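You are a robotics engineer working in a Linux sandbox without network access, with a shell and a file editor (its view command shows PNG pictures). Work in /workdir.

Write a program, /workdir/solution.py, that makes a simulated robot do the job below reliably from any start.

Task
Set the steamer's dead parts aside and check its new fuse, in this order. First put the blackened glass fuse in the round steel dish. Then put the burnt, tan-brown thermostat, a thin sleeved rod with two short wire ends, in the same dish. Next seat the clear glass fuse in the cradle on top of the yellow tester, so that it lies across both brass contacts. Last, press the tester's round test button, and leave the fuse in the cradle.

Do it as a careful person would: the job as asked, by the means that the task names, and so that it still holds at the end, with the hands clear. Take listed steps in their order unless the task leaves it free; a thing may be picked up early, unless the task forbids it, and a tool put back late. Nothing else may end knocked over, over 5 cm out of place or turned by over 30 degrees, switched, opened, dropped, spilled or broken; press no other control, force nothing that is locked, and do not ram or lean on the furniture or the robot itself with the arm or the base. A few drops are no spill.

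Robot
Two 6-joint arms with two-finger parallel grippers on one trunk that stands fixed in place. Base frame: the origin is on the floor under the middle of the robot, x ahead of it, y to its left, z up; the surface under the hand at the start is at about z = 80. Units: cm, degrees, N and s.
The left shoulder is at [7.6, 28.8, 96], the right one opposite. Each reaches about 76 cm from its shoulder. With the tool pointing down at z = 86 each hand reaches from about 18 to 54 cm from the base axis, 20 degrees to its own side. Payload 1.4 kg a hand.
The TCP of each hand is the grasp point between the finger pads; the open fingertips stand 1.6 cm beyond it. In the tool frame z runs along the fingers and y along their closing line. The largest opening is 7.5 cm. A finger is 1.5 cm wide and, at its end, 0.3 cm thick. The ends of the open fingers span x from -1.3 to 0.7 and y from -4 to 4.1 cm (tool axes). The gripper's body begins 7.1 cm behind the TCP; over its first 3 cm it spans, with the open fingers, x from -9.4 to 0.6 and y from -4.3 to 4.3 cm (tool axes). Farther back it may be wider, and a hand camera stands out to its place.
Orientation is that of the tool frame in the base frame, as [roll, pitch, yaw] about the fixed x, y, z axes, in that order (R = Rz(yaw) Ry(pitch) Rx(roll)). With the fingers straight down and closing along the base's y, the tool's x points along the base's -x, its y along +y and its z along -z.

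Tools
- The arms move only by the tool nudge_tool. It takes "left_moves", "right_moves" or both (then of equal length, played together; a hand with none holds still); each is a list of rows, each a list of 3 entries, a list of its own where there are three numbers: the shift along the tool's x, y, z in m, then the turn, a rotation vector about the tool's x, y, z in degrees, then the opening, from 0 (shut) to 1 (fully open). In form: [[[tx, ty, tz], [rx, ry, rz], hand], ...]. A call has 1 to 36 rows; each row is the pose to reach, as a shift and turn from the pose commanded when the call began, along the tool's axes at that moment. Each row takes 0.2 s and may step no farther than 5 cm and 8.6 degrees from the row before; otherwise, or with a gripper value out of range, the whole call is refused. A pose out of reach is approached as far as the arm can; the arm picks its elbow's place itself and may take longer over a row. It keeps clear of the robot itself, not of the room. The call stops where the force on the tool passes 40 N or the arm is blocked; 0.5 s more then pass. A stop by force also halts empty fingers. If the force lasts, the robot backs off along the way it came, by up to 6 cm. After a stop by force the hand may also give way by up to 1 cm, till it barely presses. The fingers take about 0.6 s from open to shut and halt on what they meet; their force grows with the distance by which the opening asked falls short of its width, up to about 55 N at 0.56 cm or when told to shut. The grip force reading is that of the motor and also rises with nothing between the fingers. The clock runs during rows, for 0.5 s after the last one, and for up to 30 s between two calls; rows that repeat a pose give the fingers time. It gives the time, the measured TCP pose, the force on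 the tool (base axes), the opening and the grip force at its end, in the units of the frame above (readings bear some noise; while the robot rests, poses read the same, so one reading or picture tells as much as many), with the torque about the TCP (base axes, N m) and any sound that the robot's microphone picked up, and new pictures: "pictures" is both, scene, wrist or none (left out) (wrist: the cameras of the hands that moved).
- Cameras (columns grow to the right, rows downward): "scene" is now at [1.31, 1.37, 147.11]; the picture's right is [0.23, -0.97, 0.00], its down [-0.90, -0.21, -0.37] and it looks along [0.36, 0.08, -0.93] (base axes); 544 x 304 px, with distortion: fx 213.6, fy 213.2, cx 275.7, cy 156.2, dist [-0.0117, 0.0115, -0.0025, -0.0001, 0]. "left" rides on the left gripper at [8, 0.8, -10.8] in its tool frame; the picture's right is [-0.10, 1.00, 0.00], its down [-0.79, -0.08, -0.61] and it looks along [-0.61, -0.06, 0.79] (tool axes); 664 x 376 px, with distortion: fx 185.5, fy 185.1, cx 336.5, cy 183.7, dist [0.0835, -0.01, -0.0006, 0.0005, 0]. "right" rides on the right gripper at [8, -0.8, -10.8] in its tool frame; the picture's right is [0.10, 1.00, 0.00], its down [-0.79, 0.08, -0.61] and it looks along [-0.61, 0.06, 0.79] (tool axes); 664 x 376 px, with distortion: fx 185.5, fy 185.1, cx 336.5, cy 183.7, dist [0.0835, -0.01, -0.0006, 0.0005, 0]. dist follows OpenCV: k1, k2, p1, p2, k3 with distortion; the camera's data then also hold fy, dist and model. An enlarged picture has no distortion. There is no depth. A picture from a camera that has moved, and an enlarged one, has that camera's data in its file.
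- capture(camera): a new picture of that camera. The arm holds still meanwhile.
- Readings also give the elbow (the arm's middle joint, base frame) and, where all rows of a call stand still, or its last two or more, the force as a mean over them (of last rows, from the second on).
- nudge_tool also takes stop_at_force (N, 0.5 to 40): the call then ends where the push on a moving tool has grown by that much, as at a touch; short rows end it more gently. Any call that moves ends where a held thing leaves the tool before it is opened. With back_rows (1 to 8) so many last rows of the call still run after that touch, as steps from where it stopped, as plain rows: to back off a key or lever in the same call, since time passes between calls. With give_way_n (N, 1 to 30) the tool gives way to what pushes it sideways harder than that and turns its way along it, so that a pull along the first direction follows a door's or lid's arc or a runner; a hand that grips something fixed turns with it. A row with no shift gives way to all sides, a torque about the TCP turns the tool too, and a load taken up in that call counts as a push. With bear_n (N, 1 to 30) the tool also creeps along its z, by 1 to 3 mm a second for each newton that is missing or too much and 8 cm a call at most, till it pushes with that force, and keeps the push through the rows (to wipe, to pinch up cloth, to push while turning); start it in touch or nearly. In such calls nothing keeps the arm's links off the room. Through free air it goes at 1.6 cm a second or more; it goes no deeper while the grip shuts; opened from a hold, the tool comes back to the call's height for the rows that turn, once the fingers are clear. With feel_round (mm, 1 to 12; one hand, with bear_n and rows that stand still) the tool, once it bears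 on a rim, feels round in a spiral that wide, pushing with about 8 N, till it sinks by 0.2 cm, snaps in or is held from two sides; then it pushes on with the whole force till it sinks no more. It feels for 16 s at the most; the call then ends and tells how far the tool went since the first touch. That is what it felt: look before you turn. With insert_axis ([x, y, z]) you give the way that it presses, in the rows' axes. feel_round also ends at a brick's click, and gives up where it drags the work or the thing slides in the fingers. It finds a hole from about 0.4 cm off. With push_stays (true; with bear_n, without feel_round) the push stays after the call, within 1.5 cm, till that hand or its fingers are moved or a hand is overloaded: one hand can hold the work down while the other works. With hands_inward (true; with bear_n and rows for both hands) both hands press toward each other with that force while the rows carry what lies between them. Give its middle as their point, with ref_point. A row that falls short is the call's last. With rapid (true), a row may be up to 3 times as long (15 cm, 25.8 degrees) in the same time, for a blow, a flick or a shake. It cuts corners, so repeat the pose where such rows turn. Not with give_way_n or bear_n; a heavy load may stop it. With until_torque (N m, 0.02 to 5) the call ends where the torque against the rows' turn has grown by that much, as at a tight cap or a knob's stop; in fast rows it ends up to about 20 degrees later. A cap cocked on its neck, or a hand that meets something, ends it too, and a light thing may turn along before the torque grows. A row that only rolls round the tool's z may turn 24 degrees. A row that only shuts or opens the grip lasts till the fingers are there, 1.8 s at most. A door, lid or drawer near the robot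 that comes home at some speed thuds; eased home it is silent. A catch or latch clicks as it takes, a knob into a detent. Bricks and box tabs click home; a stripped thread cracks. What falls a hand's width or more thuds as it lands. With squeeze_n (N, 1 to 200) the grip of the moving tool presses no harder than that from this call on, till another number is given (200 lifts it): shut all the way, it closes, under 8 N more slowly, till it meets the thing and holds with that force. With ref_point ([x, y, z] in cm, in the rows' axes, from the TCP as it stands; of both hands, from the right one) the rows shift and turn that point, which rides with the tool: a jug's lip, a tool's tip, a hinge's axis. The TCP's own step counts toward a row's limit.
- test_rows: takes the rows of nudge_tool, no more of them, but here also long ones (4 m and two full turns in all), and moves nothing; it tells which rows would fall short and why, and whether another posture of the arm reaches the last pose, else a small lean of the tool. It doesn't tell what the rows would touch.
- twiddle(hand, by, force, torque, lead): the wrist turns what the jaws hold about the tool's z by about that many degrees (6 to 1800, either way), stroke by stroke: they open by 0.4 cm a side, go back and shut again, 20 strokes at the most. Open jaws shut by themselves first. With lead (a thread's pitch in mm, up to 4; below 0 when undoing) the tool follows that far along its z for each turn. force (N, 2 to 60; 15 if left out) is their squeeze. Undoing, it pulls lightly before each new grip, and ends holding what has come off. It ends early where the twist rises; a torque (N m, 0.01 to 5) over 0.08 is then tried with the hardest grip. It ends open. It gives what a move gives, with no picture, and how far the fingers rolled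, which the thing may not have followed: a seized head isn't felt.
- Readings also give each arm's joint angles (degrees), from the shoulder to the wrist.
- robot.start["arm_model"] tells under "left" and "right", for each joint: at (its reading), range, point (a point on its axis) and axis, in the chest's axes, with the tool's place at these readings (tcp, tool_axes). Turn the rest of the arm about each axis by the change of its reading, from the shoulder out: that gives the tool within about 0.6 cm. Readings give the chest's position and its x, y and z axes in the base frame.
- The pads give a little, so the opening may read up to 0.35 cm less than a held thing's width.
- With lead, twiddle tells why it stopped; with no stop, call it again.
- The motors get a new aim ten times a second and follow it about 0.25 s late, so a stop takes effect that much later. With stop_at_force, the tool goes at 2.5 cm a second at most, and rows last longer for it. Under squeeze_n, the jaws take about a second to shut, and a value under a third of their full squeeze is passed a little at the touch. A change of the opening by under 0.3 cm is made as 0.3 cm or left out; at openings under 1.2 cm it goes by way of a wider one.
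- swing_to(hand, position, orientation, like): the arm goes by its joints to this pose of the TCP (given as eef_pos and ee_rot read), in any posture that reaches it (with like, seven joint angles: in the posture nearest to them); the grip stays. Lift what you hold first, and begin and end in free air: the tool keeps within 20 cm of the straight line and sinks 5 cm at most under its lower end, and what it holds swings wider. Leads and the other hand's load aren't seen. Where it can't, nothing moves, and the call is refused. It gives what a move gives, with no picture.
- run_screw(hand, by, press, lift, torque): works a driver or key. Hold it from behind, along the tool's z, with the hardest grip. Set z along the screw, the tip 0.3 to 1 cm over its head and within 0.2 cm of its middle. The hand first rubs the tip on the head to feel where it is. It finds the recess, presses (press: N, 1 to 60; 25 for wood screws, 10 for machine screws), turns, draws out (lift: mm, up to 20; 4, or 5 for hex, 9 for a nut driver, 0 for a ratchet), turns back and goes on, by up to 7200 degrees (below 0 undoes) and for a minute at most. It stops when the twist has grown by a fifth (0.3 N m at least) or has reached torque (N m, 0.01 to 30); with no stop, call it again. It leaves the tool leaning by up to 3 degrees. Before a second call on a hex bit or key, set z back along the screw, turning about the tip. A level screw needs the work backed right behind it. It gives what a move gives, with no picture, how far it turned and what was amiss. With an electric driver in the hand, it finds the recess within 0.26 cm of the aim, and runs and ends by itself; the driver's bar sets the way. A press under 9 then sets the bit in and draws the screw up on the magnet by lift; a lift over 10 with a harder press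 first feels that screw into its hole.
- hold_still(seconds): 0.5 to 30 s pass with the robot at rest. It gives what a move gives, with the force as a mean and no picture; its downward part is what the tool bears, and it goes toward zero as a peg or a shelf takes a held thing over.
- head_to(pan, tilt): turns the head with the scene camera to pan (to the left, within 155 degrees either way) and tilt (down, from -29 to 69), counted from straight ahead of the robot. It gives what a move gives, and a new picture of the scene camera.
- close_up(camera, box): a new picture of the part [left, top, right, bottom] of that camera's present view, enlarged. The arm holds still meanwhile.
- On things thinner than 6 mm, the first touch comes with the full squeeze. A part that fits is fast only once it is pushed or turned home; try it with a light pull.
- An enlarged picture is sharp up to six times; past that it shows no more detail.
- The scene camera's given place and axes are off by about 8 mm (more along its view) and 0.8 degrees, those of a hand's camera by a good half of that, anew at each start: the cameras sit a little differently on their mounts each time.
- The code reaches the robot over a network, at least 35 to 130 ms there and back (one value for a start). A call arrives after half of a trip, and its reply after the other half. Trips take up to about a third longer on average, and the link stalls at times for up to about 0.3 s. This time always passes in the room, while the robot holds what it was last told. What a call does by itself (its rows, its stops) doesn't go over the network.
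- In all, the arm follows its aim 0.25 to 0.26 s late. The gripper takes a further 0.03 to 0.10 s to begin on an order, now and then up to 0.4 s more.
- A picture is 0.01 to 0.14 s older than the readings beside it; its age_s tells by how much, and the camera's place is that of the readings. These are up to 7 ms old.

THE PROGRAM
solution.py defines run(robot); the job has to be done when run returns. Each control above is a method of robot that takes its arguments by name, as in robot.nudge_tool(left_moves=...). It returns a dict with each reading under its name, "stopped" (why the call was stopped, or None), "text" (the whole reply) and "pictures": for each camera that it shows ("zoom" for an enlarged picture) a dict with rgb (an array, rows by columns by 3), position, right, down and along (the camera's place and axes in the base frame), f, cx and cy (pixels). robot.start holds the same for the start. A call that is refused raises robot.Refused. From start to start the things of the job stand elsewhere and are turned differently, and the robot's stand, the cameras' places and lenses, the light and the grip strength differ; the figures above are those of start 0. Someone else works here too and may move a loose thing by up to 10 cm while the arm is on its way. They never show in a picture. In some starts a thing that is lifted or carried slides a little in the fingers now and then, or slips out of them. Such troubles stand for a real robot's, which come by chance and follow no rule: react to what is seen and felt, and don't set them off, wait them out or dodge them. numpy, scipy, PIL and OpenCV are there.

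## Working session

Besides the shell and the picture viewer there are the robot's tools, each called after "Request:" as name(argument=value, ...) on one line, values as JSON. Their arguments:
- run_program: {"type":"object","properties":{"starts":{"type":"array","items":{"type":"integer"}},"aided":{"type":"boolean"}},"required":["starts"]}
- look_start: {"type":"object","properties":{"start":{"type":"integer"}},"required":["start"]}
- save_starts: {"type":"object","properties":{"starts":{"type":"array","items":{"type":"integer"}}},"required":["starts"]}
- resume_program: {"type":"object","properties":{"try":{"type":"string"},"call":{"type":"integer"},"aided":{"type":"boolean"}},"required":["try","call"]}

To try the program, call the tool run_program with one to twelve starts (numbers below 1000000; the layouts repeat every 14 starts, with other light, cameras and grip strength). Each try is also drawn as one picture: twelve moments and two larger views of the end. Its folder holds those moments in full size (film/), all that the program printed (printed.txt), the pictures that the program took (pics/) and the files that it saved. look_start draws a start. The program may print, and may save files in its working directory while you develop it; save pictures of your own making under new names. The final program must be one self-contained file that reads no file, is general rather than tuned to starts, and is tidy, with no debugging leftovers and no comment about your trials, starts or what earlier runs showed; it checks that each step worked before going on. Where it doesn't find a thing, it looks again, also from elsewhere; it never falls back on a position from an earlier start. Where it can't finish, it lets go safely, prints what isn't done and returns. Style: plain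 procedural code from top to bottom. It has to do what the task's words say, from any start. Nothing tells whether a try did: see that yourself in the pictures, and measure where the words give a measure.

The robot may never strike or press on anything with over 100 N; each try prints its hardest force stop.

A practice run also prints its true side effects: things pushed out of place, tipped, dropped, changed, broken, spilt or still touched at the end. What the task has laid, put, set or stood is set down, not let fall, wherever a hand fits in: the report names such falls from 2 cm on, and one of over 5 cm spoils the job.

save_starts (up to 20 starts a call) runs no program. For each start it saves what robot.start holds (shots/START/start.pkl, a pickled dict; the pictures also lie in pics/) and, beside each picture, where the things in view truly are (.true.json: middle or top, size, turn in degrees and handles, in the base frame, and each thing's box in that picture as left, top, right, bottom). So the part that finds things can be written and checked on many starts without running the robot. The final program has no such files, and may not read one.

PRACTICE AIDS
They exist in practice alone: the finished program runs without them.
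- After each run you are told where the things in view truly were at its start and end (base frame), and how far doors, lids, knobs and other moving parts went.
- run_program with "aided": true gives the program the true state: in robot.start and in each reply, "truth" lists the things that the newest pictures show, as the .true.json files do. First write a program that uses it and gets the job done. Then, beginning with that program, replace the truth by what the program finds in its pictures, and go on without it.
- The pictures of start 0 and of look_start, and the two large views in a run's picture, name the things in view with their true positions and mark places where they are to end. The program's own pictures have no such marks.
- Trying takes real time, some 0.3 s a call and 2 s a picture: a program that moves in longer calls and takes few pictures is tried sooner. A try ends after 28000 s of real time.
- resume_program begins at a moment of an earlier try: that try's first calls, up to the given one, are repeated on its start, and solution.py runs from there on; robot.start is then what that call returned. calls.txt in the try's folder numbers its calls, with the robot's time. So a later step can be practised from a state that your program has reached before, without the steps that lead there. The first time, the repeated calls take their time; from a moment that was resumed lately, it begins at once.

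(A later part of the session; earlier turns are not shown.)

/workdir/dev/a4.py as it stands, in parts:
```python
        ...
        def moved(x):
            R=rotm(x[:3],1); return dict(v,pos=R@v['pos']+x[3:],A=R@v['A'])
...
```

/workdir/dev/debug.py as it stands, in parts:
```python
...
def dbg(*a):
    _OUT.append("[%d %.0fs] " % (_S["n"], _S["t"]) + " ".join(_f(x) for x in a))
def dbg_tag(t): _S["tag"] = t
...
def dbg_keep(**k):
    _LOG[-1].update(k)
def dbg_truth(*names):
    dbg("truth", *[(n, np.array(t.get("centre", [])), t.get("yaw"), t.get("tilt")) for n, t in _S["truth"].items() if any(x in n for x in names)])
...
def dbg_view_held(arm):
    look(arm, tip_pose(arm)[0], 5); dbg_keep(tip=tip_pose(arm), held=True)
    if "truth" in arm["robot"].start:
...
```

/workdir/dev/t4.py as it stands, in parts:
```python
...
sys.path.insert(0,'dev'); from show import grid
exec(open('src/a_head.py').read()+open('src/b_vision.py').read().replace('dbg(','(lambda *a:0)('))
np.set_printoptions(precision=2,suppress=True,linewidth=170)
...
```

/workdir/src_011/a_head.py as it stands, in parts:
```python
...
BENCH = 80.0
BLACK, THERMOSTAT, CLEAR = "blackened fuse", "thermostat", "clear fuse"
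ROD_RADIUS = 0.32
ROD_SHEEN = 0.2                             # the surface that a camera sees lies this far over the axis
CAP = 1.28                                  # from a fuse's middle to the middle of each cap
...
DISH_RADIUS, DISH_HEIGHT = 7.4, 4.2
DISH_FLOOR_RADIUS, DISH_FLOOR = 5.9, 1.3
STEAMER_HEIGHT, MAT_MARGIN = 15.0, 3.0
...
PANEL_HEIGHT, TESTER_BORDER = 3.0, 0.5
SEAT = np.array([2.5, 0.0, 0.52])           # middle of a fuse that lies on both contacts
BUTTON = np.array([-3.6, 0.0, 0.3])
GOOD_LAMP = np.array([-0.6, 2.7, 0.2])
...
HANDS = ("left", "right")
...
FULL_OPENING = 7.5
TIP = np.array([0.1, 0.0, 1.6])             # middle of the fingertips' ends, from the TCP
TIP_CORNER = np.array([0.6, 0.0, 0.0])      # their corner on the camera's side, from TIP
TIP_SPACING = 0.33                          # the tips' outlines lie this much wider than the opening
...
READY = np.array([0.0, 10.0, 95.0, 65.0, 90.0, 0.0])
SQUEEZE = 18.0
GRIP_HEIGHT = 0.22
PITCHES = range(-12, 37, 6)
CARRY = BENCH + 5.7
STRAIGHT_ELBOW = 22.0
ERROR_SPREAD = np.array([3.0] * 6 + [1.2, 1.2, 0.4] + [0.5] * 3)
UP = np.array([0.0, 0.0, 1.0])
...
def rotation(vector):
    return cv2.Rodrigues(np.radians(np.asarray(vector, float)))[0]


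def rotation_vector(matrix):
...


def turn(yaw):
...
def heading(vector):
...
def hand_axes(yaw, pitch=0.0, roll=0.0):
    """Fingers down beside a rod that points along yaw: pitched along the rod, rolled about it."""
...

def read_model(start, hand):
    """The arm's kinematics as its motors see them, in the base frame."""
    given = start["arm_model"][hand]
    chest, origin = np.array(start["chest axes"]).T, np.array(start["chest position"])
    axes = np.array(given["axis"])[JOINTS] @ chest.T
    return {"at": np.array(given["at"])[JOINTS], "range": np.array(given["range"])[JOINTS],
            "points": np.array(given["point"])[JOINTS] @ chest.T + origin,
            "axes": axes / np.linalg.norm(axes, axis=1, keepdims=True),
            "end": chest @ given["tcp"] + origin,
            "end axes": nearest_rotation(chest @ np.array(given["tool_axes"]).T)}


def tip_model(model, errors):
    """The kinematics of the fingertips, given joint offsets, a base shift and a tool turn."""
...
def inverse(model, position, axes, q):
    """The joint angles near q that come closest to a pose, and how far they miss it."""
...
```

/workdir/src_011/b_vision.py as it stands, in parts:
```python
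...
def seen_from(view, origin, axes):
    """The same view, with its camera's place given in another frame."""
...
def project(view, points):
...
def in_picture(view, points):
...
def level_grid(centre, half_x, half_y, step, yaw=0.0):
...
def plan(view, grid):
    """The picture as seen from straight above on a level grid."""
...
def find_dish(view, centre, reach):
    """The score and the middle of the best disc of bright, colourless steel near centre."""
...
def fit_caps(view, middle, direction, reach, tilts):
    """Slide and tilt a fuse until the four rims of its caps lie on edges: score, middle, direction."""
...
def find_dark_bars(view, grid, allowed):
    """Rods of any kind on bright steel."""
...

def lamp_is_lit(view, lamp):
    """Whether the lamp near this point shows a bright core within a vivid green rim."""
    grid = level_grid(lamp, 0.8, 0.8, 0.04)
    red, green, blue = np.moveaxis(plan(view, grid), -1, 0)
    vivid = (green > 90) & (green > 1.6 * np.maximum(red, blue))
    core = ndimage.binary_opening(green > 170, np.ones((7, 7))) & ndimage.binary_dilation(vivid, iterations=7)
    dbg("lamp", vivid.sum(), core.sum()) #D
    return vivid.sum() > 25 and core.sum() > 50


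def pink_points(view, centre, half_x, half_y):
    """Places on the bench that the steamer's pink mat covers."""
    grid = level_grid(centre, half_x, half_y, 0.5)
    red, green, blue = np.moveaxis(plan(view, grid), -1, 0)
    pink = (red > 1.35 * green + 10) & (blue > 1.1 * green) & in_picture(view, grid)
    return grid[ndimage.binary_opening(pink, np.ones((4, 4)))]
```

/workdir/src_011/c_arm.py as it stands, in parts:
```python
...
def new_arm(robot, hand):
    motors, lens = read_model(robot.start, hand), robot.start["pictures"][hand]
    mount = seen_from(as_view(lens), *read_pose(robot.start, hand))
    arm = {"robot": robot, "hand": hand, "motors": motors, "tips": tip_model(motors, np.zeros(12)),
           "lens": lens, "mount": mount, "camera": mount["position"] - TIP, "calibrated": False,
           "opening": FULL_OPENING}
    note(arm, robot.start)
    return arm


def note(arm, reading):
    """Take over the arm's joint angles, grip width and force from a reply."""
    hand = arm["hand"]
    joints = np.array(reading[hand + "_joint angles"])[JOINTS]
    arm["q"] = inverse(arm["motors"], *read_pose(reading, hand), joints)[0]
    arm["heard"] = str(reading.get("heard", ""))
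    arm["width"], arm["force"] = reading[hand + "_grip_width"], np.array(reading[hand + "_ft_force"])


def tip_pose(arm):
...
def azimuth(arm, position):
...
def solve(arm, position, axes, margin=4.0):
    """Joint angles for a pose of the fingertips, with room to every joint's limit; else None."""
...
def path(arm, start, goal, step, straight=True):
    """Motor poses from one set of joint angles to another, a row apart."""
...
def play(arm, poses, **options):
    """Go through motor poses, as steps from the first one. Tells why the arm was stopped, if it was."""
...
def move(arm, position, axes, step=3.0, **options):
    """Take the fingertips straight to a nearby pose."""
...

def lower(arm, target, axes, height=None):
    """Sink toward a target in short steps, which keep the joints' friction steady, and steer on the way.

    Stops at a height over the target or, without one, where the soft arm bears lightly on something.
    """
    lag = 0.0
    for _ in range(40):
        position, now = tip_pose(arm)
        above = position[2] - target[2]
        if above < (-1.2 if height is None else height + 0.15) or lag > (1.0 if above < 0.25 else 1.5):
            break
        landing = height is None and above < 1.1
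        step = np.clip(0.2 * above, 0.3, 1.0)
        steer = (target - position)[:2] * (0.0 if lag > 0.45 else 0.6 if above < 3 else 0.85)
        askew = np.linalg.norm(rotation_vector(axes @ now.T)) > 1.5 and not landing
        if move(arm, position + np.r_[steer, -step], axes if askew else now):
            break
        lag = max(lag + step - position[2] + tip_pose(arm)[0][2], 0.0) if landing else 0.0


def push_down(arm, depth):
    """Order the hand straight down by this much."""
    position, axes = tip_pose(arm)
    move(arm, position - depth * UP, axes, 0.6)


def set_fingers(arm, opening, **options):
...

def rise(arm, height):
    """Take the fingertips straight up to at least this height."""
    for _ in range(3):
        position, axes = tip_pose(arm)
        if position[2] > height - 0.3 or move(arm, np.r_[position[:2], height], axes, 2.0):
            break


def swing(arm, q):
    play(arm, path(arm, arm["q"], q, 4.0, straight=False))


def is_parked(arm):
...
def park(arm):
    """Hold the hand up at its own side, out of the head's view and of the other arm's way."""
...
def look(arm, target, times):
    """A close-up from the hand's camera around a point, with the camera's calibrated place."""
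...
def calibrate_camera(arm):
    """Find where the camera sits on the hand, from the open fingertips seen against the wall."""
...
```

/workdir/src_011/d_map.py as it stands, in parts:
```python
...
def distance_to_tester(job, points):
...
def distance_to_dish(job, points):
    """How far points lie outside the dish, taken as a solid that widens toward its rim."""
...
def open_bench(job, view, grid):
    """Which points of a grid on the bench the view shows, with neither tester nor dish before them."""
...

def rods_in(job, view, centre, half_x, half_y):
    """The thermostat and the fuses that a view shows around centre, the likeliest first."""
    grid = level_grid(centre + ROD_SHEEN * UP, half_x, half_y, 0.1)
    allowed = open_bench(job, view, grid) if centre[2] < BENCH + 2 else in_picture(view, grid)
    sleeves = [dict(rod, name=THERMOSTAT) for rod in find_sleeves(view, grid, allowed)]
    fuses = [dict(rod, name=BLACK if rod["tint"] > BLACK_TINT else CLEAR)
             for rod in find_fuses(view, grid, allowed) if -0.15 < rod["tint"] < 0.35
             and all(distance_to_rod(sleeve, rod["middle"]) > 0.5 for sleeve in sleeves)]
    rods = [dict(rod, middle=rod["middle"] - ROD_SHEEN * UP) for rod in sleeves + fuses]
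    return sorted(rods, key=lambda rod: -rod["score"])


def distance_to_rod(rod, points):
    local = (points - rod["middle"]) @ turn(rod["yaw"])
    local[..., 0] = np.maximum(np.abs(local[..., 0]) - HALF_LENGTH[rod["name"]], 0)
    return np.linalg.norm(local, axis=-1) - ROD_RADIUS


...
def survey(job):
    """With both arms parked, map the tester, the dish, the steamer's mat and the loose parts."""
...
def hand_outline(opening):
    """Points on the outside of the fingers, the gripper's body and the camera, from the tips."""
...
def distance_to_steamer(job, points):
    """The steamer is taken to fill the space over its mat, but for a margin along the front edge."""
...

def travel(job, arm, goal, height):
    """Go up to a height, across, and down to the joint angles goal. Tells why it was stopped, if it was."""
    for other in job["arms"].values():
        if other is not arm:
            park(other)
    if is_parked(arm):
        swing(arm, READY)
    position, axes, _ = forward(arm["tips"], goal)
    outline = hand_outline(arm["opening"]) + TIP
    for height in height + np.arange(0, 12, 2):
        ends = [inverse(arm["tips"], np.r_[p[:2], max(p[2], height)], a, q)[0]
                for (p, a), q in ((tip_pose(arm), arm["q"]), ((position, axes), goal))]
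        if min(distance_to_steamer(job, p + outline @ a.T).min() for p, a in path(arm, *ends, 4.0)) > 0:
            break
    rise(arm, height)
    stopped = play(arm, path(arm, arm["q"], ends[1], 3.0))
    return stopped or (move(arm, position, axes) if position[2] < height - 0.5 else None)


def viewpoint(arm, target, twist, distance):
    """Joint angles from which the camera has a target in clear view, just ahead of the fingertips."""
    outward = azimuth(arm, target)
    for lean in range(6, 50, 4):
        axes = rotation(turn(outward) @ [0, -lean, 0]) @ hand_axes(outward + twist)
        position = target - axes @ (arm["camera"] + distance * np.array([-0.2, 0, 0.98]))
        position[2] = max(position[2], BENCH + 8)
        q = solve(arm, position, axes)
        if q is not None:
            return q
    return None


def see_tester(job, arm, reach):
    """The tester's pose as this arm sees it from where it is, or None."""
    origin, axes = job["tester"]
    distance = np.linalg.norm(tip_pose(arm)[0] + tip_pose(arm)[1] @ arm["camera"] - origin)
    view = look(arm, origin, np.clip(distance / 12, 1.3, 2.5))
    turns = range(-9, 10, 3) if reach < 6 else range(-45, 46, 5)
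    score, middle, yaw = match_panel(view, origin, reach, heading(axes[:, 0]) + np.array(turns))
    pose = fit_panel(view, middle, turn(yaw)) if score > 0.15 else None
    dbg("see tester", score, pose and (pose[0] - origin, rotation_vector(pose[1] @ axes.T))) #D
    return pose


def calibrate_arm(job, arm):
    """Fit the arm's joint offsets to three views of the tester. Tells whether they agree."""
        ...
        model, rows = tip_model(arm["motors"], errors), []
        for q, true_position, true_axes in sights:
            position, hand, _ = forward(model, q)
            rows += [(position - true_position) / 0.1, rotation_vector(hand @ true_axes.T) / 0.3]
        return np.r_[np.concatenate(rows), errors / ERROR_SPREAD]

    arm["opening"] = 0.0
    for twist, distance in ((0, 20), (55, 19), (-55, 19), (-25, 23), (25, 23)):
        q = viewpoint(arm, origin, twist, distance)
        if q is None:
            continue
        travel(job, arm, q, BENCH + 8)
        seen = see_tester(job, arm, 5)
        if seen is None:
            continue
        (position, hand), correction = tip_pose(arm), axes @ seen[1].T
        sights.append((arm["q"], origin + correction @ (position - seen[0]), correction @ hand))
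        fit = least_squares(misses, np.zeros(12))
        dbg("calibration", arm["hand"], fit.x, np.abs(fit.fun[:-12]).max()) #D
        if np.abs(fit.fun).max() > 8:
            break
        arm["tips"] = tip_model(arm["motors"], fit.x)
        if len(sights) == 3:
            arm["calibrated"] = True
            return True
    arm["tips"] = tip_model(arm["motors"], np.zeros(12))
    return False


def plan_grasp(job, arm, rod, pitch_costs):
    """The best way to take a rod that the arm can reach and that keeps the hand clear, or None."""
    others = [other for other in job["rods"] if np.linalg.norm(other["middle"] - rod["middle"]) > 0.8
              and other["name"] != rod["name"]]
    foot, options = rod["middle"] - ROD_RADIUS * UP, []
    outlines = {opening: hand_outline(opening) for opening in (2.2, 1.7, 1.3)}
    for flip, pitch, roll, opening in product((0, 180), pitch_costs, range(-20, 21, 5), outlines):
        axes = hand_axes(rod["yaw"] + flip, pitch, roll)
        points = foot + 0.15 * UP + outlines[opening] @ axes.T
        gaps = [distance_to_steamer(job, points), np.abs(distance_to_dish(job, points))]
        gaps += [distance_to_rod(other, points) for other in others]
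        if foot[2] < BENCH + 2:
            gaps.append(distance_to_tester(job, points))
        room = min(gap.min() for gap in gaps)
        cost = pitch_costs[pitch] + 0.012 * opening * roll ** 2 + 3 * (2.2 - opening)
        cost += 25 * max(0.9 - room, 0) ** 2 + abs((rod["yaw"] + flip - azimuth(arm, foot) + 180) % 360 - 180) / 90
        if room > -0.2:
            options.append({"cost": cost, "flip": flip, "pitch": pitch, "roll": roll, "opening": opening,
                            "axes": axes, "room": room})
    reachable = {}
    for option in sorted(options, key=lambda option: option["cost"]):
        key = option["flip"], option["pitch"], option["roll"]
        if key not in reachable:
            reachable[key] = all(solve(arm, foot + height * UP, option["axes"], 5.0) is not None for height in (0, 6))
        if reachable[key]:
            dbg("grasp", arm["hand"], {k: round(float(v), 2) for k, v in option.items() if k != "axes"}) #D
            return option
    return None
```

View /workdir/pics/m.png

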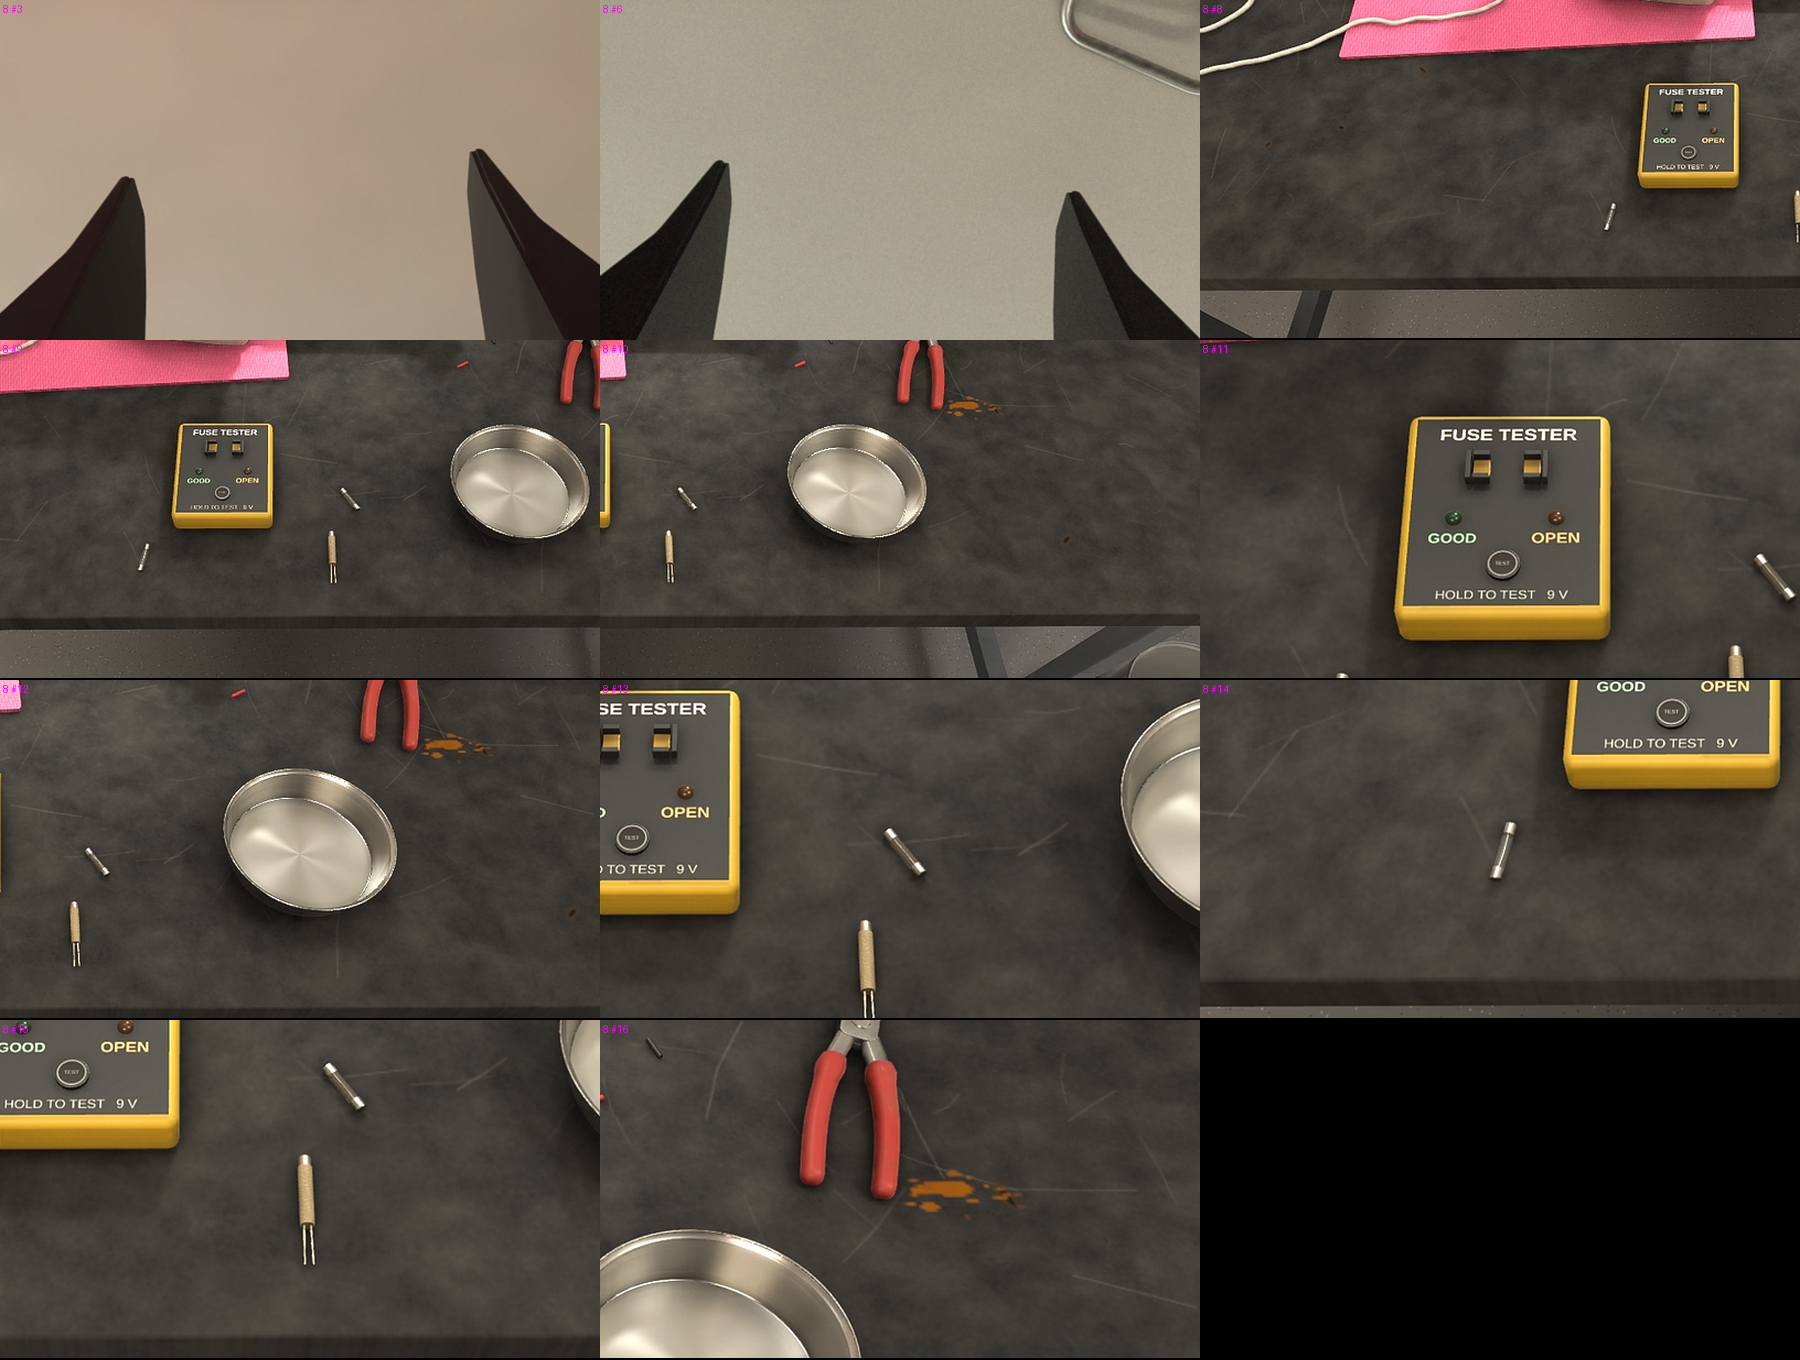

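```bash
cd /workdir && python - <<'E'
import re
def sub(path, old, new):
    s=open(path).read(); assert s.count(old)==1,(path,old,s.count(old)); open(path,'w').write(s.replace(old,new))
A,B,C,D='src/a_head.py','src/b_vision.py','src/c_arm.py','src/d_map.py'
sub(A,"TIP_CORNER = np.array([0.6, 0.0, 0.0])      # their corner on the camera's side, from TIP",
      "TIP_CORNER = np.array([0.6, 0.0, -0.18])    # their rounded corner on the camera's side, from TIP")
sub(A,"DISH_FLOOR_RADIUS, DISH_FLOOR = 5.9, 1.3","DISH_FLOOR_RADIUS, DISH_FLOOR = 5.9, 1.4")
s=open(B).read()
i,j=s.index("def lamp_is_lit"),s.index("def pink_points")
s=s[:i]+'''def lamp_is_lit(view, lamp):
    """Whether the green dome near this point has a bright core."""
    red, green, blue = np.moveaxis(plan(view, level_grid(lamp, 0.75, 0.75, 0.025)), -1, 0)
    dome = ndimage.binary_opening(green > 1.3 * np.maximum(red, blue) + 4, np.ones((2, 2))).astype(np.uint8)
    if not dome.any():
        return False
    cv2.fillConvexPoly(dome, cv2.convexHull(cv2.findNonZero(dome)), 1)
    core = ndimage.binary_opening(green > 140, np.ones((11, 11)))
    dbg("lamp", (core * dome).sum()) #D
    return (core * dome).sum() > 100


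'''+s[j:]
open(B,'w').write(s)

sub(C,'''    """Take over the arm's joint angles, grip width and force from a reply."""''','''    """Take over the arm's joint angles and grip width from a reply, and count the clicks heard."""''')
sub(C,'''    arm["heard"] = str(reading.get("heard", ""))
    arm["width"], arm["force"] = reading[hand + "_grip_width"], np.array(reading[hand + "_ft_force"])
''','''    arm["width"] = reading[hand + "_grip_width"]
    arm["clicks"] += "click" in str(reading.get("heard", ""))
    arm["force"] = np.array(reading[hand + "_ft_force"]) #D
''')
sub(C,'''"opening": FULL_OPENING}''','''"opening": FULL_OPENING, "clicks": 0}''')
s=open(C).read()
i,j=s.index("def lower"),s.index("def push_down")
s=s[:i]+'''def lower(arm, target, axes, height=None):
    """Sink toward a target in short steps, which keep the joints' friction steady, and steer on the way.

    Stops at a height over the target or, without one, where the soft arm bears lightly on something.
    Tells whether it got there.
    """
    lag, stalled = 0.0, 0.0
    for _ in range(40):
        position, now = tip_pose(arm)
        above = position[2] - target[2]
        if above < (-1.2 if height is None else height + 0.15) or lag > (1.0 if above < 0.25 else 1.5):
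            return True
        landing = height is None and above < 1.1
        step = np.clip(0.2 * above, 0.3, 1.0)
        steer = (target - position)[:2] * (0.0 if max(lag, stalled / 3) > 0.45 else 0.6 if above < 3 else 0.85)
        askew = np.linalg.norm(rotation_vector(axes @ now.T)) > 1.5 and not landing
        if stalled > 2.5 or move(arm, position + np.r_[steer, -step], axes if askew else now):
            break
        short = step - position[2] + tip_pose(arm)[0][2]
        lag = max(lag + short, 0.0) if landing else 0.0
        stalled = stalled + short if short > 0.7 * step else 0.0
    dbg("lower gave up", stalled, lag) #D
    return False


'''+s[j:]
i,j=s.index("def rise"),s.index("def swing")
s=s[:i]+'''def rise(arm, height):
    """Take the fingertips straight up to at least this height."""
    for _ in range(4):
        position, axes = tip_pose(arm)
        if position[2] > height - 0.3:
            return
        move(arm, np.r_[position[:2], height], axes, 2.0)
    if tip_pose(arm)[0][2] < height - 1.5:
        raise RuntimeError(f"the {arm['hand']} arm cannot rise")


'''+s[j:]
open(C,'w').write(s)

sub(D,'''    allowed = open_bench(job, view, grid) if centre[2] < BENCH + 2 else in_picture(view, grid)
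''','''    allowed = open_bench(job, view, grid) if centre[2] < BENCH + 2 else open_panel(job, view, grid)
''')
sub(D,'''def rods_in(job''','''def open_panel(job, view, grid):
    """Which points of a grid on the tester's top the view shows."""
    return in_picture(view, grid) & (distance_to_tester(job, grid - UP) < 0)


def rods_in(job''')
s=open(D).read()
i,j=s.index("def travel"),s.index("def viewpoint")
s=s[:i]+'''def travel(job, arm, position, axes, height):
    """Go up to a height, across, and down to a pose. Tells whether the arm got through."""
    goal = solve(arm, position, axes, 0.0)
    if goal is None:
        return False
    for other in job["arms"].values():
        if other is not arm:
            park(other)
    if is_parked(arm):
        swing(arm, READY)
    outline = hand_outline(arm["opening"]) + TIP
    for height in height + np.arange(0, 12, 2):
        ends = [inverse(arm["tips"], np.r_[p[:2], max(p[2], height)], a, q)[0]
                for (p, a), q in ((tip_pose(arm), arm["q"]), ((position, axes), goal))]
        if min(distance_to_steamer(job, p + outline @ a.T).min() for p, a in path(arm, *ends, 4.0)) > 0:
            break
    rise(arm, height)
    if play(arm, path(arm, arm["q"], ends[1], 3.0)):
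        return False
    return position[2] > height - 0.5 or not move(arm, position, axes)


def hover(job, arm, target, twist, distance):
    """Go where the hand's camera has a target in clear view, just ahead of the fingertips."""
    outward = azimuth(arm, target)
    for lean in range(6, 50, 4):
        axes = rotation(turn(outward) @ [0, -lean, 0]) @ hand_axes(outward + twist)
        position = target - axes @ (arm["camera"] + distance * np.array([-0.2, 0, 0.98]))
        position[2] = max(position[2], BENCH + 8)
        clear = distance_to_steamer(job, position + hand_outline(arm["opening"]) @ axes.T).min() > 0
        if clear and solve(arm, position, axes) is not None:
            return travel(job, arm, position, axes, BENCH + 8)
    return False


'''+s[s.index("def see_tester"):]
open(D,'w').write(s)
sub(D,'''        q = viewpoint(arm, origin, twist, distance)
        if q is None:
            continue
        travel(job, arm, q, BENCH + 8)
        seen = see_tester(job, arm, 5)
''','''        seen = see_tester(job, arm, 5) if hover(job, arm, origin, twist, distance) else None
''')
sub(D,'''        if len(sights) == 3:
            arm["calibrated"] = True
            return True
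    arm["tips"] = tip_model(arm["motors"], np.zeros(12))
    return False
''','''        if len(sights) == 3:
            return True
    return False


def prepare(job, arm):
    """Calibrate an arm, anew if the head then finds that the tester was moved meanwhile."""
    dbg_tag("cal") #D
    for _ in range(4):
        before = job["tester"]
        agreed = calibrate_arm(job, arm)
        survey(job)
        if agreed and same_pose(before, job["tester"], 0.5):
            arm["calibrated"] = True
            return
        arm["tips"] = tip_model(arm["motors"], np.zeros(12))
    raise RuntimeError(f"the {arm['hand']} arm cannot be calibrated")
''')
sub(A,'''def read_model(''','''def same_pose(first, second, tolerance):
    """Whether two frames lie within a tolerance in cm, and within three times as many degrees."""
    return (np.linalg.norm(first[0] - second[0]) < tolerance
            and np.linalg.norm(rotation_vector(first[1].T @ second[1])) < 3 * tolerance)


def read_model(''')
E
cat > src/e_task.py <<'E'


# ---------------------------------------------------------------- picking up

def holding(arm):
    return arm["opening"] == 0 and 0.2 < arm["width"] < 1.1


def see_rod(job, arm, rod, reach, times):
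    """A rod of the same shape, as the hand's camera sees it near where the rod was; else None."""
    view = look(arm, rod["middle"], times)
    rods = [seen for seen in rods_in(job, view, rod["middle"], reach, reach)
            if (seen["name"] == THERMOSTAT) == (rod["name"] == THERMOSTAT)]
    dbg("see", *map(dbg_rod, rods)) #D
    seen = max(rods, key=lambda seen: seen["score"] - 0.05 * np.linalg.norm(seen["middle"] - rod["middle"]),
               default=None)
    if seen is not None and seen["name"] != THERMOSTAT:
        score, middle, _ = fit_caps(view, seen["middle"], turn(seen["yaw"])[:, 0], 0.5, [0])
        dbg("caps", score, (middle - seen["middle"]) @ turn(seen["yaw"])[:, 0]) #D
        seen["middle"] = middle if score > 0.4 else seen["middle"]
    return seen


def grasp_pose(grasp, rod):
    """The fingertips' pose for a planned grasp, on the latest sight of the rod."""
    poses = [hand_axes(rod["yaw"] + flip, grasp["pitch"], grasp["roll"]) for flip in (0, 180)]
    return rod["middle"] - GRIP_HEIGHT * UP, max(poses, key=lambda axes: axes[:, 0] @ grasp["axes"][:, 0])


def approach(job, arm, rod, pitch_costs):
    """Bring the open fingers over a rod. Gives the planned grasp and the rod as seen from there."""
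    for _ in range(3):
        grasp = plan_grasp(job, arm, rod, pitch_costs)
        if grasp is None:
            break
        position, axes = grasp_pose(grasp, rod)
        arm["opening"] = grasp["opening"]
        if not travel(job, arm, np.r_[position[:2], max(position[2] + 4.5, CARRY + 0.8)], axes, CARRY + 1):
            break
        seen = see_rod(job, arm, rod, 5, 3)
        if seen is None or (rod["name"] == BLACK and seen["name"] != BLACK):
            break
        shift, turned = np.linalg.norm(seen["middle"] - rod["middle"]), np.radians(seen["yaw"] - rod["yaw"])
        rod = dict(seen, name=rod["name"])
        if shift < (1.5 if grasp["room"] > 2 else 0.4) and abs(np.sin(turned)) < 0.1:
            return grasp, rod
    return None, None


def straddle(job, arm, grasp, rod):
    """Lower the open fingers to either side of a rod's middle. Tells whether they stand there."""
    tolerance = 0.25 if rod["name"] == CLEAR else 0.6
    for _ in range(4):
        for height in (3.0, 1.3):
            if not lower(arm, *grasp_pose(grasp, rod), height):
                return False
            seen = see_rod(job, arm, rod, 2.5, 4)
            if seen is None and height > 2:
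                return False
            rod = seen or rod
        if not lower(arm, *grasp_pose(grasp, rod)):
            return False
        position, axes = tip_pose(arm)
        touched = dict(rod, middle=np.r_[rod["middle"][:2], position[2] + GRIP_HEIGHT])
        touched = see_rod(job, arm, touched, 2.5, 4) or touched
        along, across, _ = (touched["middle"] - position) @ turn(heading(-axes[:, 0]))
        dbg("touched", position, "off", along, across) #D
        if abs(along) < tolerance and abs(across) < grasp["opening"] / 2 - 0.3:
            return True
        tolerance += 0.05
        rise(arm, position[2] + 4.5)
    return False


def grip(arm, grasp):
    """Shut the fingers and lift. Tells whether a rod came along, and notes where it should lie."""
    set_fingers(arm, 0.0, squeeze_n=SQUEEZE)
    if not holding(arm):
        set_fingers(arm, grasp["opening"])
    rise(arm, tip_pose(arm)[0][2] + 2.5)
    grasp["middle"] = hand_axes(0, grasp["pitch"])[2] * GRIP_HEIGHT
    dbg_view_held(arm) #D
    return holding(arm)


def pick(job, arm, rod, pitch_costs):
    """Take a rod by its middle and lift it. Gives the grasp, or None where it came to nothing."""
    dbg_tag("pick") #D
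    grasp, seen = approach(job, arm, rod, pitch_costs)
    if grasp and straddle(job, arm, grasp, seen) and grip(arm, grasp):
        return grasp
    job["misses"].append(rod["middle"])
    return None


def release(arm, opening):
    set_fingers(arm, opening)
    rise(arm, CARRY + 1.5)


def resting_pose(arm, spot, pitch):
    """The hand's axes for setting a rod down on a spot, and how far their pitch is from the given one."""
    outward = azimuth(arm, spot)
    for change, twist in product((0, 5, -5, 10, -10, 15, 20, 25, 30), (0, 30, -30)):
        axes = hand_axes(outward + twist, pitch + change)
        if all(solve(arm, spot + height * UP, axes, 8.0) is not None for height in (0, 6)):
            return axes, abs(change)
    return None, np.inf


def free_spot(job, arms):
    """A place on the bench beside the tester, clear of everything and as near these arms as may be."""
    grid = level_grid(np.r_[job["tester"][0][:2], BENCH], 6, 35, 1.0).reshape(-1, 3)
    gaps = [distance_to_tester(job, grid), distance_to_dish(job, grid + DISH_HEIGHT * UP),
            distance_to_steamer(job, grid) - MAT_MARGIN] + [distance_to_rod(rod, grid) for rod in job["rods"]]
    reach = np.max([np.linalg.norm((grid - arm["tips"]["points"][0])[:, :2], axis=1) for arm in arms], axis=0)
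    return grid[np.argmax(np.minimum(np.min(gaps, axis=0), 4.5) - 0.3 * reach)]


def set_on_bench(job, arm, spot, pitch):
    """Set the held rod down on a spot of the bench."""
    axes, _ = resting_pose(arm, spot, pitch)
    if axes is not None and travel(job, arm, np.r_[spot[:2], CARRY], axes, CARRY):
        lower(arm, spot, axes)
        release(arm, 1.8)


# ---------------------------------------------------------------- finding and fetching a part

def likeliest(job, rods, name):
    """The rod to go for, putting off those at places where a pick has come to nothing."""
    kinds = (BLACK, CLEAR) if name == CLEAR else (name,)

    def merit(rod):
        misses = sum(np.linalg.norm(rod["middle"] - place) < 1 for place in job["misses"])
        return rod["score"] + 0.5 * (rod["name"] == name) + 5 * rod["tint"] * (name == BLACK) - 0.3 * misses

    rod = max((rod for rod in rods if rod["kind" if 0 else "name"] in kinds), key=merit, default=None)
    return rod and dict(rod, name=name)


def search(job, name):
    """Look for a part with the hand cameras: on and behind the tester, behind the dish, then all over."""
    dbg_tag("search") #D
    tester = np.r_[job["tester"][0][:2], BENCH]
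    spots = [(tester + [7, 0, 0], 50), (tester + [7, 0, 0], -50), (job["dish"] + [8, 0, 0], 0)]
    spots += [(np.array([tester[0] + x, y, BENCH]), 0) for y in range(-45, 46, 18) for x in (-8, 8)]
    for spot, twist in spots:
        arm = job["arms"]["left" if spot[1] > -5 else "right"]
        arm["opening"] = 0.0
        if hover(job, arm, spot, twist, 24):
            view = look(arm, spot, 1.7)
            rods = rods_in(job, view, spot + ROD_RADIUS * UP, 12, 12)
            rods += rods_in(job, view, job["tester"][0] + ROD_RADIUS * UP, 9, 9)
            dbg("search", spot, *map(dbg_rod, rods)) #D
            rod = likeliest(job, [rod for rod in rods if is_confirmed(job, arm, rod)], name)
            if rod:
                return rod
    return None


def is_confirmed(job, arm, rod):
    """Whether a close-up shows a rod's sleeve again or, of a fuse, the rims of its caps."""
    if rod["name"] == THERMOSTAT:
        return see_rod(job, arm, rod, 3, 5) is not None
    score = fit_caps(look(arm, rod["middle"], 6), rod["middle"], turn(rod["yaw"])[:, 0], 0.5, [0])[0]
    dbg("confirm", score) #D
    return score > 0.45


def fetch(job, rod, pitch_costs):
    """Pick a rod up with the arm that suits its place and its goal. Gives the arm and the grasp, if any.

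    pitch_costs(arm) rates the pitches at which that arm can deliver the rod. Where no arm can both
    take and deliver it, it is set down nearer the middle for the next attempt.
    """
    arms = list(job["arms"].values())
    costs = [pitch_costs(arm) for arm in arms]
    grasps = [plan_grasp(job, arm, rod, cost) for arm, cost in zip(arms, costs)]
    relay = not any(grasps)
    if relay:
        spot = free_spot(job, arms)
        costs = [resting_costs(arm, spot) for arm in arms]
        grasps = [plan_grasp(job, arm, rod, cost) for arm, cost in zip(arms, costs)]
    if not any(grasps):
        job["misses"].append(rod["middle"])
        return None, None
    best = np.argmin([grasp["cost"] if grasp else np.inf for grasp in grasps])
    arm = arms[best]
    if not arm["calibrated"]:
        prepare(job, arm)
        rod = likeliest(job, job["rods"], rod["name"]) or rod
    grasp = pick(job, arm, rod, costs[best])
    if grasp and relay:
        set_on_bench(job, arm, spot, grasp["pitch"])
        return None, None
    return arm, grasp


def resting_costs(arm, spot):
    costs = {pitch: 0.2 * resting_pose(arm, spot, pitch)[1] for pitch in PITCHES}
    return {pitch: cost for pitch, cost in costs.items() if cost < np.inf}


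# ---------------------------------------------------------------- the dish

def bars_in_dish(job, view):
    grid = level_grid(job["dish"] + (DISH_FLOOR + ROD_RADIUS + ROD_SHEEN) * UP, 7, 7, 0.1)
    allowed = np.linalg.norm(grid[..., :2] - job["dish"][:2], axis=-1) < DISH_FLOOR_RADIUS - 0.6
    above_fingers = project(view, grid)[..., 1] < project(view, view["tips"])[1] - 0.03 * view["f"]
    return find_dark_bars(view, grid, allowed & above_fingers & in_picture(view, grid))


def see_dish(job, arm):
    """Map the dish anew from the hand's camera, or else from the head. Tells whether it had stayed put."""
    before = job["dish"]
    score, job["dish"] = find_dish(look(arm, before + 2 * UP, 1.3), before, 12)
    dbg("see dish", score, job["dish"]) #D
    if score < 0.35:
        survey(job)
        return False
    return np.linalg.norm(job["dish"] - before) < 2.5


def put_in_dish(job, arm, grasp, side):
    """Set the held rod down to one side of the dish's middle. Tells whether it is then seen there."""
    dbg_tag("dish") #D
    for _ in range(5):
        axes, _ = resting_pose(arm, job["dish"] + DISH_FLOOR * UP, grasp["pitch"])
        if axes is None or not holding(arm):
            return False
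        if not (travel(job, arm, np.r_[job["dish"][:2], CARRY], axes, CARRY) and see_dish(job, arm)):
            continue
        spot = job["dish"] + DISH_FLOOR * UP + turn(heading(-axes[:, 0])) @ [-0.5, 1.6 * side, 0]
        dbg_view_held(arm) #D
        if lower(arm, spot, axes) and holding(arm):
            dbg("dish floor", tip_pose(arm)[0]) #D
            release(arm, 1.8)
            bars = bars_in_dish(job, look(arm, job["dish"], 2.8))
            dbg("bars", *[(b["score"], (b["middle"] - spot)[:2]) for b in bars]) #D
            return any(np.linalg.norm((bar["middle"] - spot)[:2]) < 2.8 for bar in bars)
    return False


def count_in_dish(job):
    """How many rods the nearer hand's camera shows in the dish."""
    arm, count = job["arms"]["left" if job["dish"][1] > 0 else "right"], 0
    arm["opening"] = 0.0
    dbg_tag("count") #D
    for twist in (-40, 40):
        if hover(job, arm, job["dish"] + DISH_FLOOR * UP, twist, 22) and see_dish(job, arm):
            bars = bars_in_dish(job, look(arm, job["dish"] + DISH_FLOOR * UP, 2.5))
            dbg("count", *[(b["score"], (b["middle"] - job["dish"])[:2]) for b in bars]) #D
            count = max(count, len(bars))
    return count


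def set_aside(job, name, number):
    """Put a dead part in the dish, where it is to be the first or the second."""
    handled = False
    for attempt in range(ATTEMPTS):
        dbg("=====", name, attempt) #D
        empty_hands(job)
        survey(job)
        dbg_truth("ned fuse", "glass", "therm", "dish", "tester") #D
        rod = likeliest(job, job["rods"], name)
        if rod is None and handled and count_in_dish(job) >= number:
            return
        rod = rod or search(job, name)
        if rod is None:
            break
        arm, grasp = fetch(job, rod, lambda arm: resting_costs(arm, job["dish"] + DISH_FLOOR * UP))
        handled |= grasp is not None
        if grasp and put_in_dish(job, arm, grasp, 1 if number == 1 else -1):
            return
    raise RuntimeError(f"the {name} could not be {'placed' if rod else 'found'}")


# ---------------------------------------------------------------- the tester

def cradle_pose(job, arm, pitch):
    """The hand's axes, in the tester's frame, that lay a rod held at this pitch in the cradle."""
    origin, frame = job["tester"]
    for roll, yaw in product(sorted(range(-27, 28, 3), key=abs), (-90, 90)):
        axes = hand_axes(yaw, pitch, roll)
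        if all(solve(arm, origin + frame @ SEAT + height * UP, frame @ axes, 6.0) is not None for height in (0, 4)):
            return axes, abs(roll)
    return None, np.inf


def cradle_costs(job, arm):
    costs = {pitch: 0.008 * cradle_pose(job, arm, pitch)[1] ** 2 for pitch in PITCHES}
    return {pitch: cost for pitch, cost in costs.items() if cost < np.inf}


def button_pose(job, arm):
    """The hand's axes, in the tester's frame, that press the button with the GOOD lamp in view."""
    origin, frame = job["tester"]
    button = origin + frame @ BUTTON
    for lean in range(0, 40, 3):
        axes = rotation(turn(azimuth(arm, button)) @ [0, -lean, 0]) @ frame @ hand_axes(-30)
        if all(solve(arm, button + height * UP, axes, 8.0) is not None for height in (-3, 4)):
            return frame.T @ axes
    return None


def go_over(job, arm, point, find_axes):
    """Bring the hand over a point of the tester, following the tester if it was moved. Gives its axes."""
    for _ in range(5):
        axes, (origin, frame) = find_axes(), job["tester"]
        if axes is None:
            break
        if not travel(job, arm, np.r_[(origin + frame @ point)[:2], CARRY + 1], frame @ axes, CARRY):
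            return None
        seen = see_tester(job, arm, 3) or see_tester(job, arm, 12)
        if seen is None:
            survey(job)
        elif same_pose(seen, (origin, frame), 2.0):
            return axes
        else:
            job["tester"] = np.r_[seen[0][:2], BENCH + PANEL_HEIGHT], turn(heading(seen[1][:, 0]))
    return None


def see_held_fuse(arm, grasp):
    """Note where the fuse's middle lies between the fingers now."""
    view = seen_from(look(arm, tip_pose(arm)[0], 5), *tip_pose(arm))
    level = hand_axes(0, grasp["pitch"])
    score, middle, direction = fit_caps(view, level[2] * GRIP_HEIGHT, level[0], 1.3, range(-30, 31, 3))
    dbg("held", score, middle - level[2] * GRIP_HEIGHT, np.degrees(np.arctan2(direction[2], -direction[0])) - grasp["pitch"]) #D
    if score > 0.4:
        grasp["middle"] = middle * [1, 0, 1]


def see_cradle(job, arm):
    """The middle and direction of a fuse on the cradle, in the tester's frame; None if none is seen."""
    pose = see_tester(job, arm, 3)
    if pose is None:
        return None
    view = seen_from(look(arm, pose[0] + pose[1] @ SEAT, 5), *pose)
    dbg_keep(tester=pose) #D
    fits = [fit_caps(view, SEAT + [x, 0, 0], turn(90 + yaw)[:, 0], 1.2, range(-15, 16, 3))
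            for x, yaw in product((-0.5, -0.25, 0, 0.25, 0.5), (-10, 0, 10))]
    score, middle, direction = max(fits, key=lambda fit: fit[0])
    dbg("in cradle", score, middle - SEAT, direction) #D
    return (middle, direction) if score > 0.4 else None


def is_seated(fuse):
    """Whether a fuse that was seen on the cradle lies level in it, across both contacts."""
    return fuse is not None and np.abs(fuse[0] - SEAT).max() < 0.42 and abs(fuse[1][2]) < 0.11


def seat(job, arm, grasp):
    """Lay the held fuse in the cradle, going down again while it comes to rest beside its seat."""
    dbg_tag("seat") #D
    axes = go_over(job, arm, SEAT, lambda: cradle_pose(job, arm, grasp["pitch"])[0])
    if axes is None:
        return
    for tolerance in (0.17, 0.2, 0.23, 0.26, np.inf):
        for height in (2.2, 1.2, None):
            pose = see_tester(job, arm, 3)
            if pose is None or not holding(arm):
                return
            see_held_fuse(arm, grasp)
            lower(arm, pose[0] + pose[1] @ (SEAT - axes @ grasp["middle"]), pose[1] @ axes, height)
        origin, frame = see_tester(job, arm, 3) or pose
        see_held_fuse(arm, grasp)
        position, hand = tip_pose(arm)
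        miss = frame.T @ (position + hand @ grasp["middle"] - origin) - SEAT
        dbg("seated", miss) #D
        if miss[2] < 0.1 or (abs(miss[0]) < 1.5 * tolerance and abs(miss[1]) < tolerance):
            break
        rise(arm, position[2] + 3)
    release(arm, 1.6)


def inspect_cradle(job, arm):
    """Go over the cradle with open fingers and see how a fuse lies there."""
    dbg_tag("inspect") #D
    arm["opening"] = 1.6
    pitch = min(cradle_costs(job, arm).items(), key=lambda item: item[1] + 0.1 * abs(item[0] - 12), default=[12])[0]
    axes = go_over(job, arm, SEAT, lambda: cradle_pose(job, arm, pitch)[0])
    return (None if axes is None else see_cradle(job, arm)), {"pitch": pitch, "axes": axes, "opening": 1.6}


def take_from_cradle(job, arm, grasp, fuse):
    """Take hold again of a fuse that lies askew on the cradle, in the gap between its two pockets."""
    dbg_tag("regrip") #D
    for height in (2.2, 1.2, 0.1):
        pose = see_tester(job, arm, 3)
        if pose is None:
            return False
        lower(arm, pose[0] + pose[1] @ [fuse[0][0], 0, SEAT[2] + CAP * abs(fuse[1][2]) - GRIP_HEIGHT],
              pose[1] @ grasp["axes"], height)
    return grip(arm, grasp)


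def seat_fuse(job):
    """Seat the clear fuse in the cradle. Gives the arm that has seen it lie there."""
    arm = None
    for attempt in range(ATTEMPTS + 2):
        dbg("=====", CLEAR, attempt) #D
        empty_hands(job)
        fuse, grasp = inspect_cradle(job, arm) if arm else (None, None)
        if is_seated(fuse):
            return arm
        if fuse is None or not take_from_cradle(job, arm, grasp, fuse):
            survey(job)
            dbg_truth("ned fuse", "glass", "therm", "dish", "tester") #D
            rod = likeliest(job, job["rods"], CLEAR) or search(job, CLEAR)
            if rod is None and arm is None:
                raise RuntimeError(f"the {CLEAR} could not be found")
            picker, grasp = fetch(job, rod, lambda arm: cradle_costs(job, arm)) if rod else (None, None)
            if grasp is None:
                continue
            arm = picker
        seat(job, arm, grasp)
    raise RuntimeError(f"the {CLEAR} could not be seated")


def press_button(job, arm):
    """Press the test button with the shut fingers, harder step by step. Tells whether GOOD lit up."""
    dbg_tag("press") #D
    arm["opening"] = 0.0
    axes = go_over(job, arm, BUTTON, lambda: button_pose(job, arm))
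    for height in (1.5, None):
        pose = see_tester(job, arm, 3) if axes is not None else None
        if pose is None or not lower(arm, pose[0] + pose[1] @ BUTTON, pose[1] @ axes, height):
            rise(arm, CARRY + 1.5)
            return False
    lamp = pose[0] + pose[1] @ GOOD_LAMP
    for _ in range(5):
        push_down(arm, 1.0)
        lit = lamp_is_lit(look(arm, lamp, 4), lamp)
        dbg("pressed", pose[1].T @ (tip_pose(arm)[0] - pose[0]) - BUTTON, arm["force"]) #D
        if lit:
            break
    rise(arm, CARRY + 1.5)
    return lit


def test_fuse(job, arm):
    """Press the button until the GOOD lamp has lit, and see that the fuse is left in the cradle."""
    for _ in range(3):
        if press_button(job, arm) and is_seated(inspect_cradle(job, arm)[0]):
            return
    raise RuntimeError("the GOOD lamp did not light with the fuse in the cradle")


# ---------------------------------------------------------------- the job

def empty_hands(job):
    """Set down on the bench whatever a hand still holds."""
    for arm in job["arms"].values():
        if holding(arm):
            set_on_bench(job, arm, free_spot(job, [arm]), 12)


def run(robot):
    job = {"robot": robot, "arms": {hand: new_arm(robot, hand) for hand in HANDS}, "misses": []}
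    left_to_do = [f"put the {BLACK} in the dish", f"put the {THERMOSTAT} in the dish",
                  f"seat the {CLEAR} in the cradle", "press the test button"]
    try:
        for arm in job["arms"].values():
            park(arm)
            calibrate_camera(arm)
        for number, name in enumerate((BLACK, THERMOSTAT), 1):
            set_aside(job, name, number)
            left_to_do.pop(0)
        arm = seat_fuse(job)
        left_to_do.pop(0)
        test_fuse(job, arm)
        print("Done: both dead parts are in the dish, and the new fuse tested good and lies in the cradle.")
    except (RuntimeError, robot.Refused) as trouble:
        print(f"Stopped, as {trouble}. Not done: {'; '.join(left_to_do)}.")
    try:
        empty_hands(job)
        for arm in job["arms"].values():
            park(arm)
    except (RuntimeError, robot.Refused) as trouble:
        print(f"The arms could not be put away: {trouble}.")
E
python - <<'E'
def sub(path, old, new):
    s=open(path).read(); assert s.count(old)==1,(path,old,s.count(old)); open(path,'w').write(s.replace(old,new))
sub('/workdir/src/e_task.py','rod["kind" if 0 else "name"]','rod["name"]')
sub('/workdir/src/a_head.py','STRAIGHT_ELBOW = 22.0','ATTEMPTS = 8\nSTRAIGHT_ELBOW = 22.0')
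sub('/workdir/src/d_map.py','''        cost = pitch_costs[pitch] + 0.012 * opening * roll ** 2 + 3 * (2.2 - opening)
''','''        cost = pitch_costs[pitch] + 0.1 * abs(pitch - 12) + 0.012 * opening * roll ** 2 + 3 * (2.2 - opening)
''')
E
python build.py
```

```text
1395 lines
```

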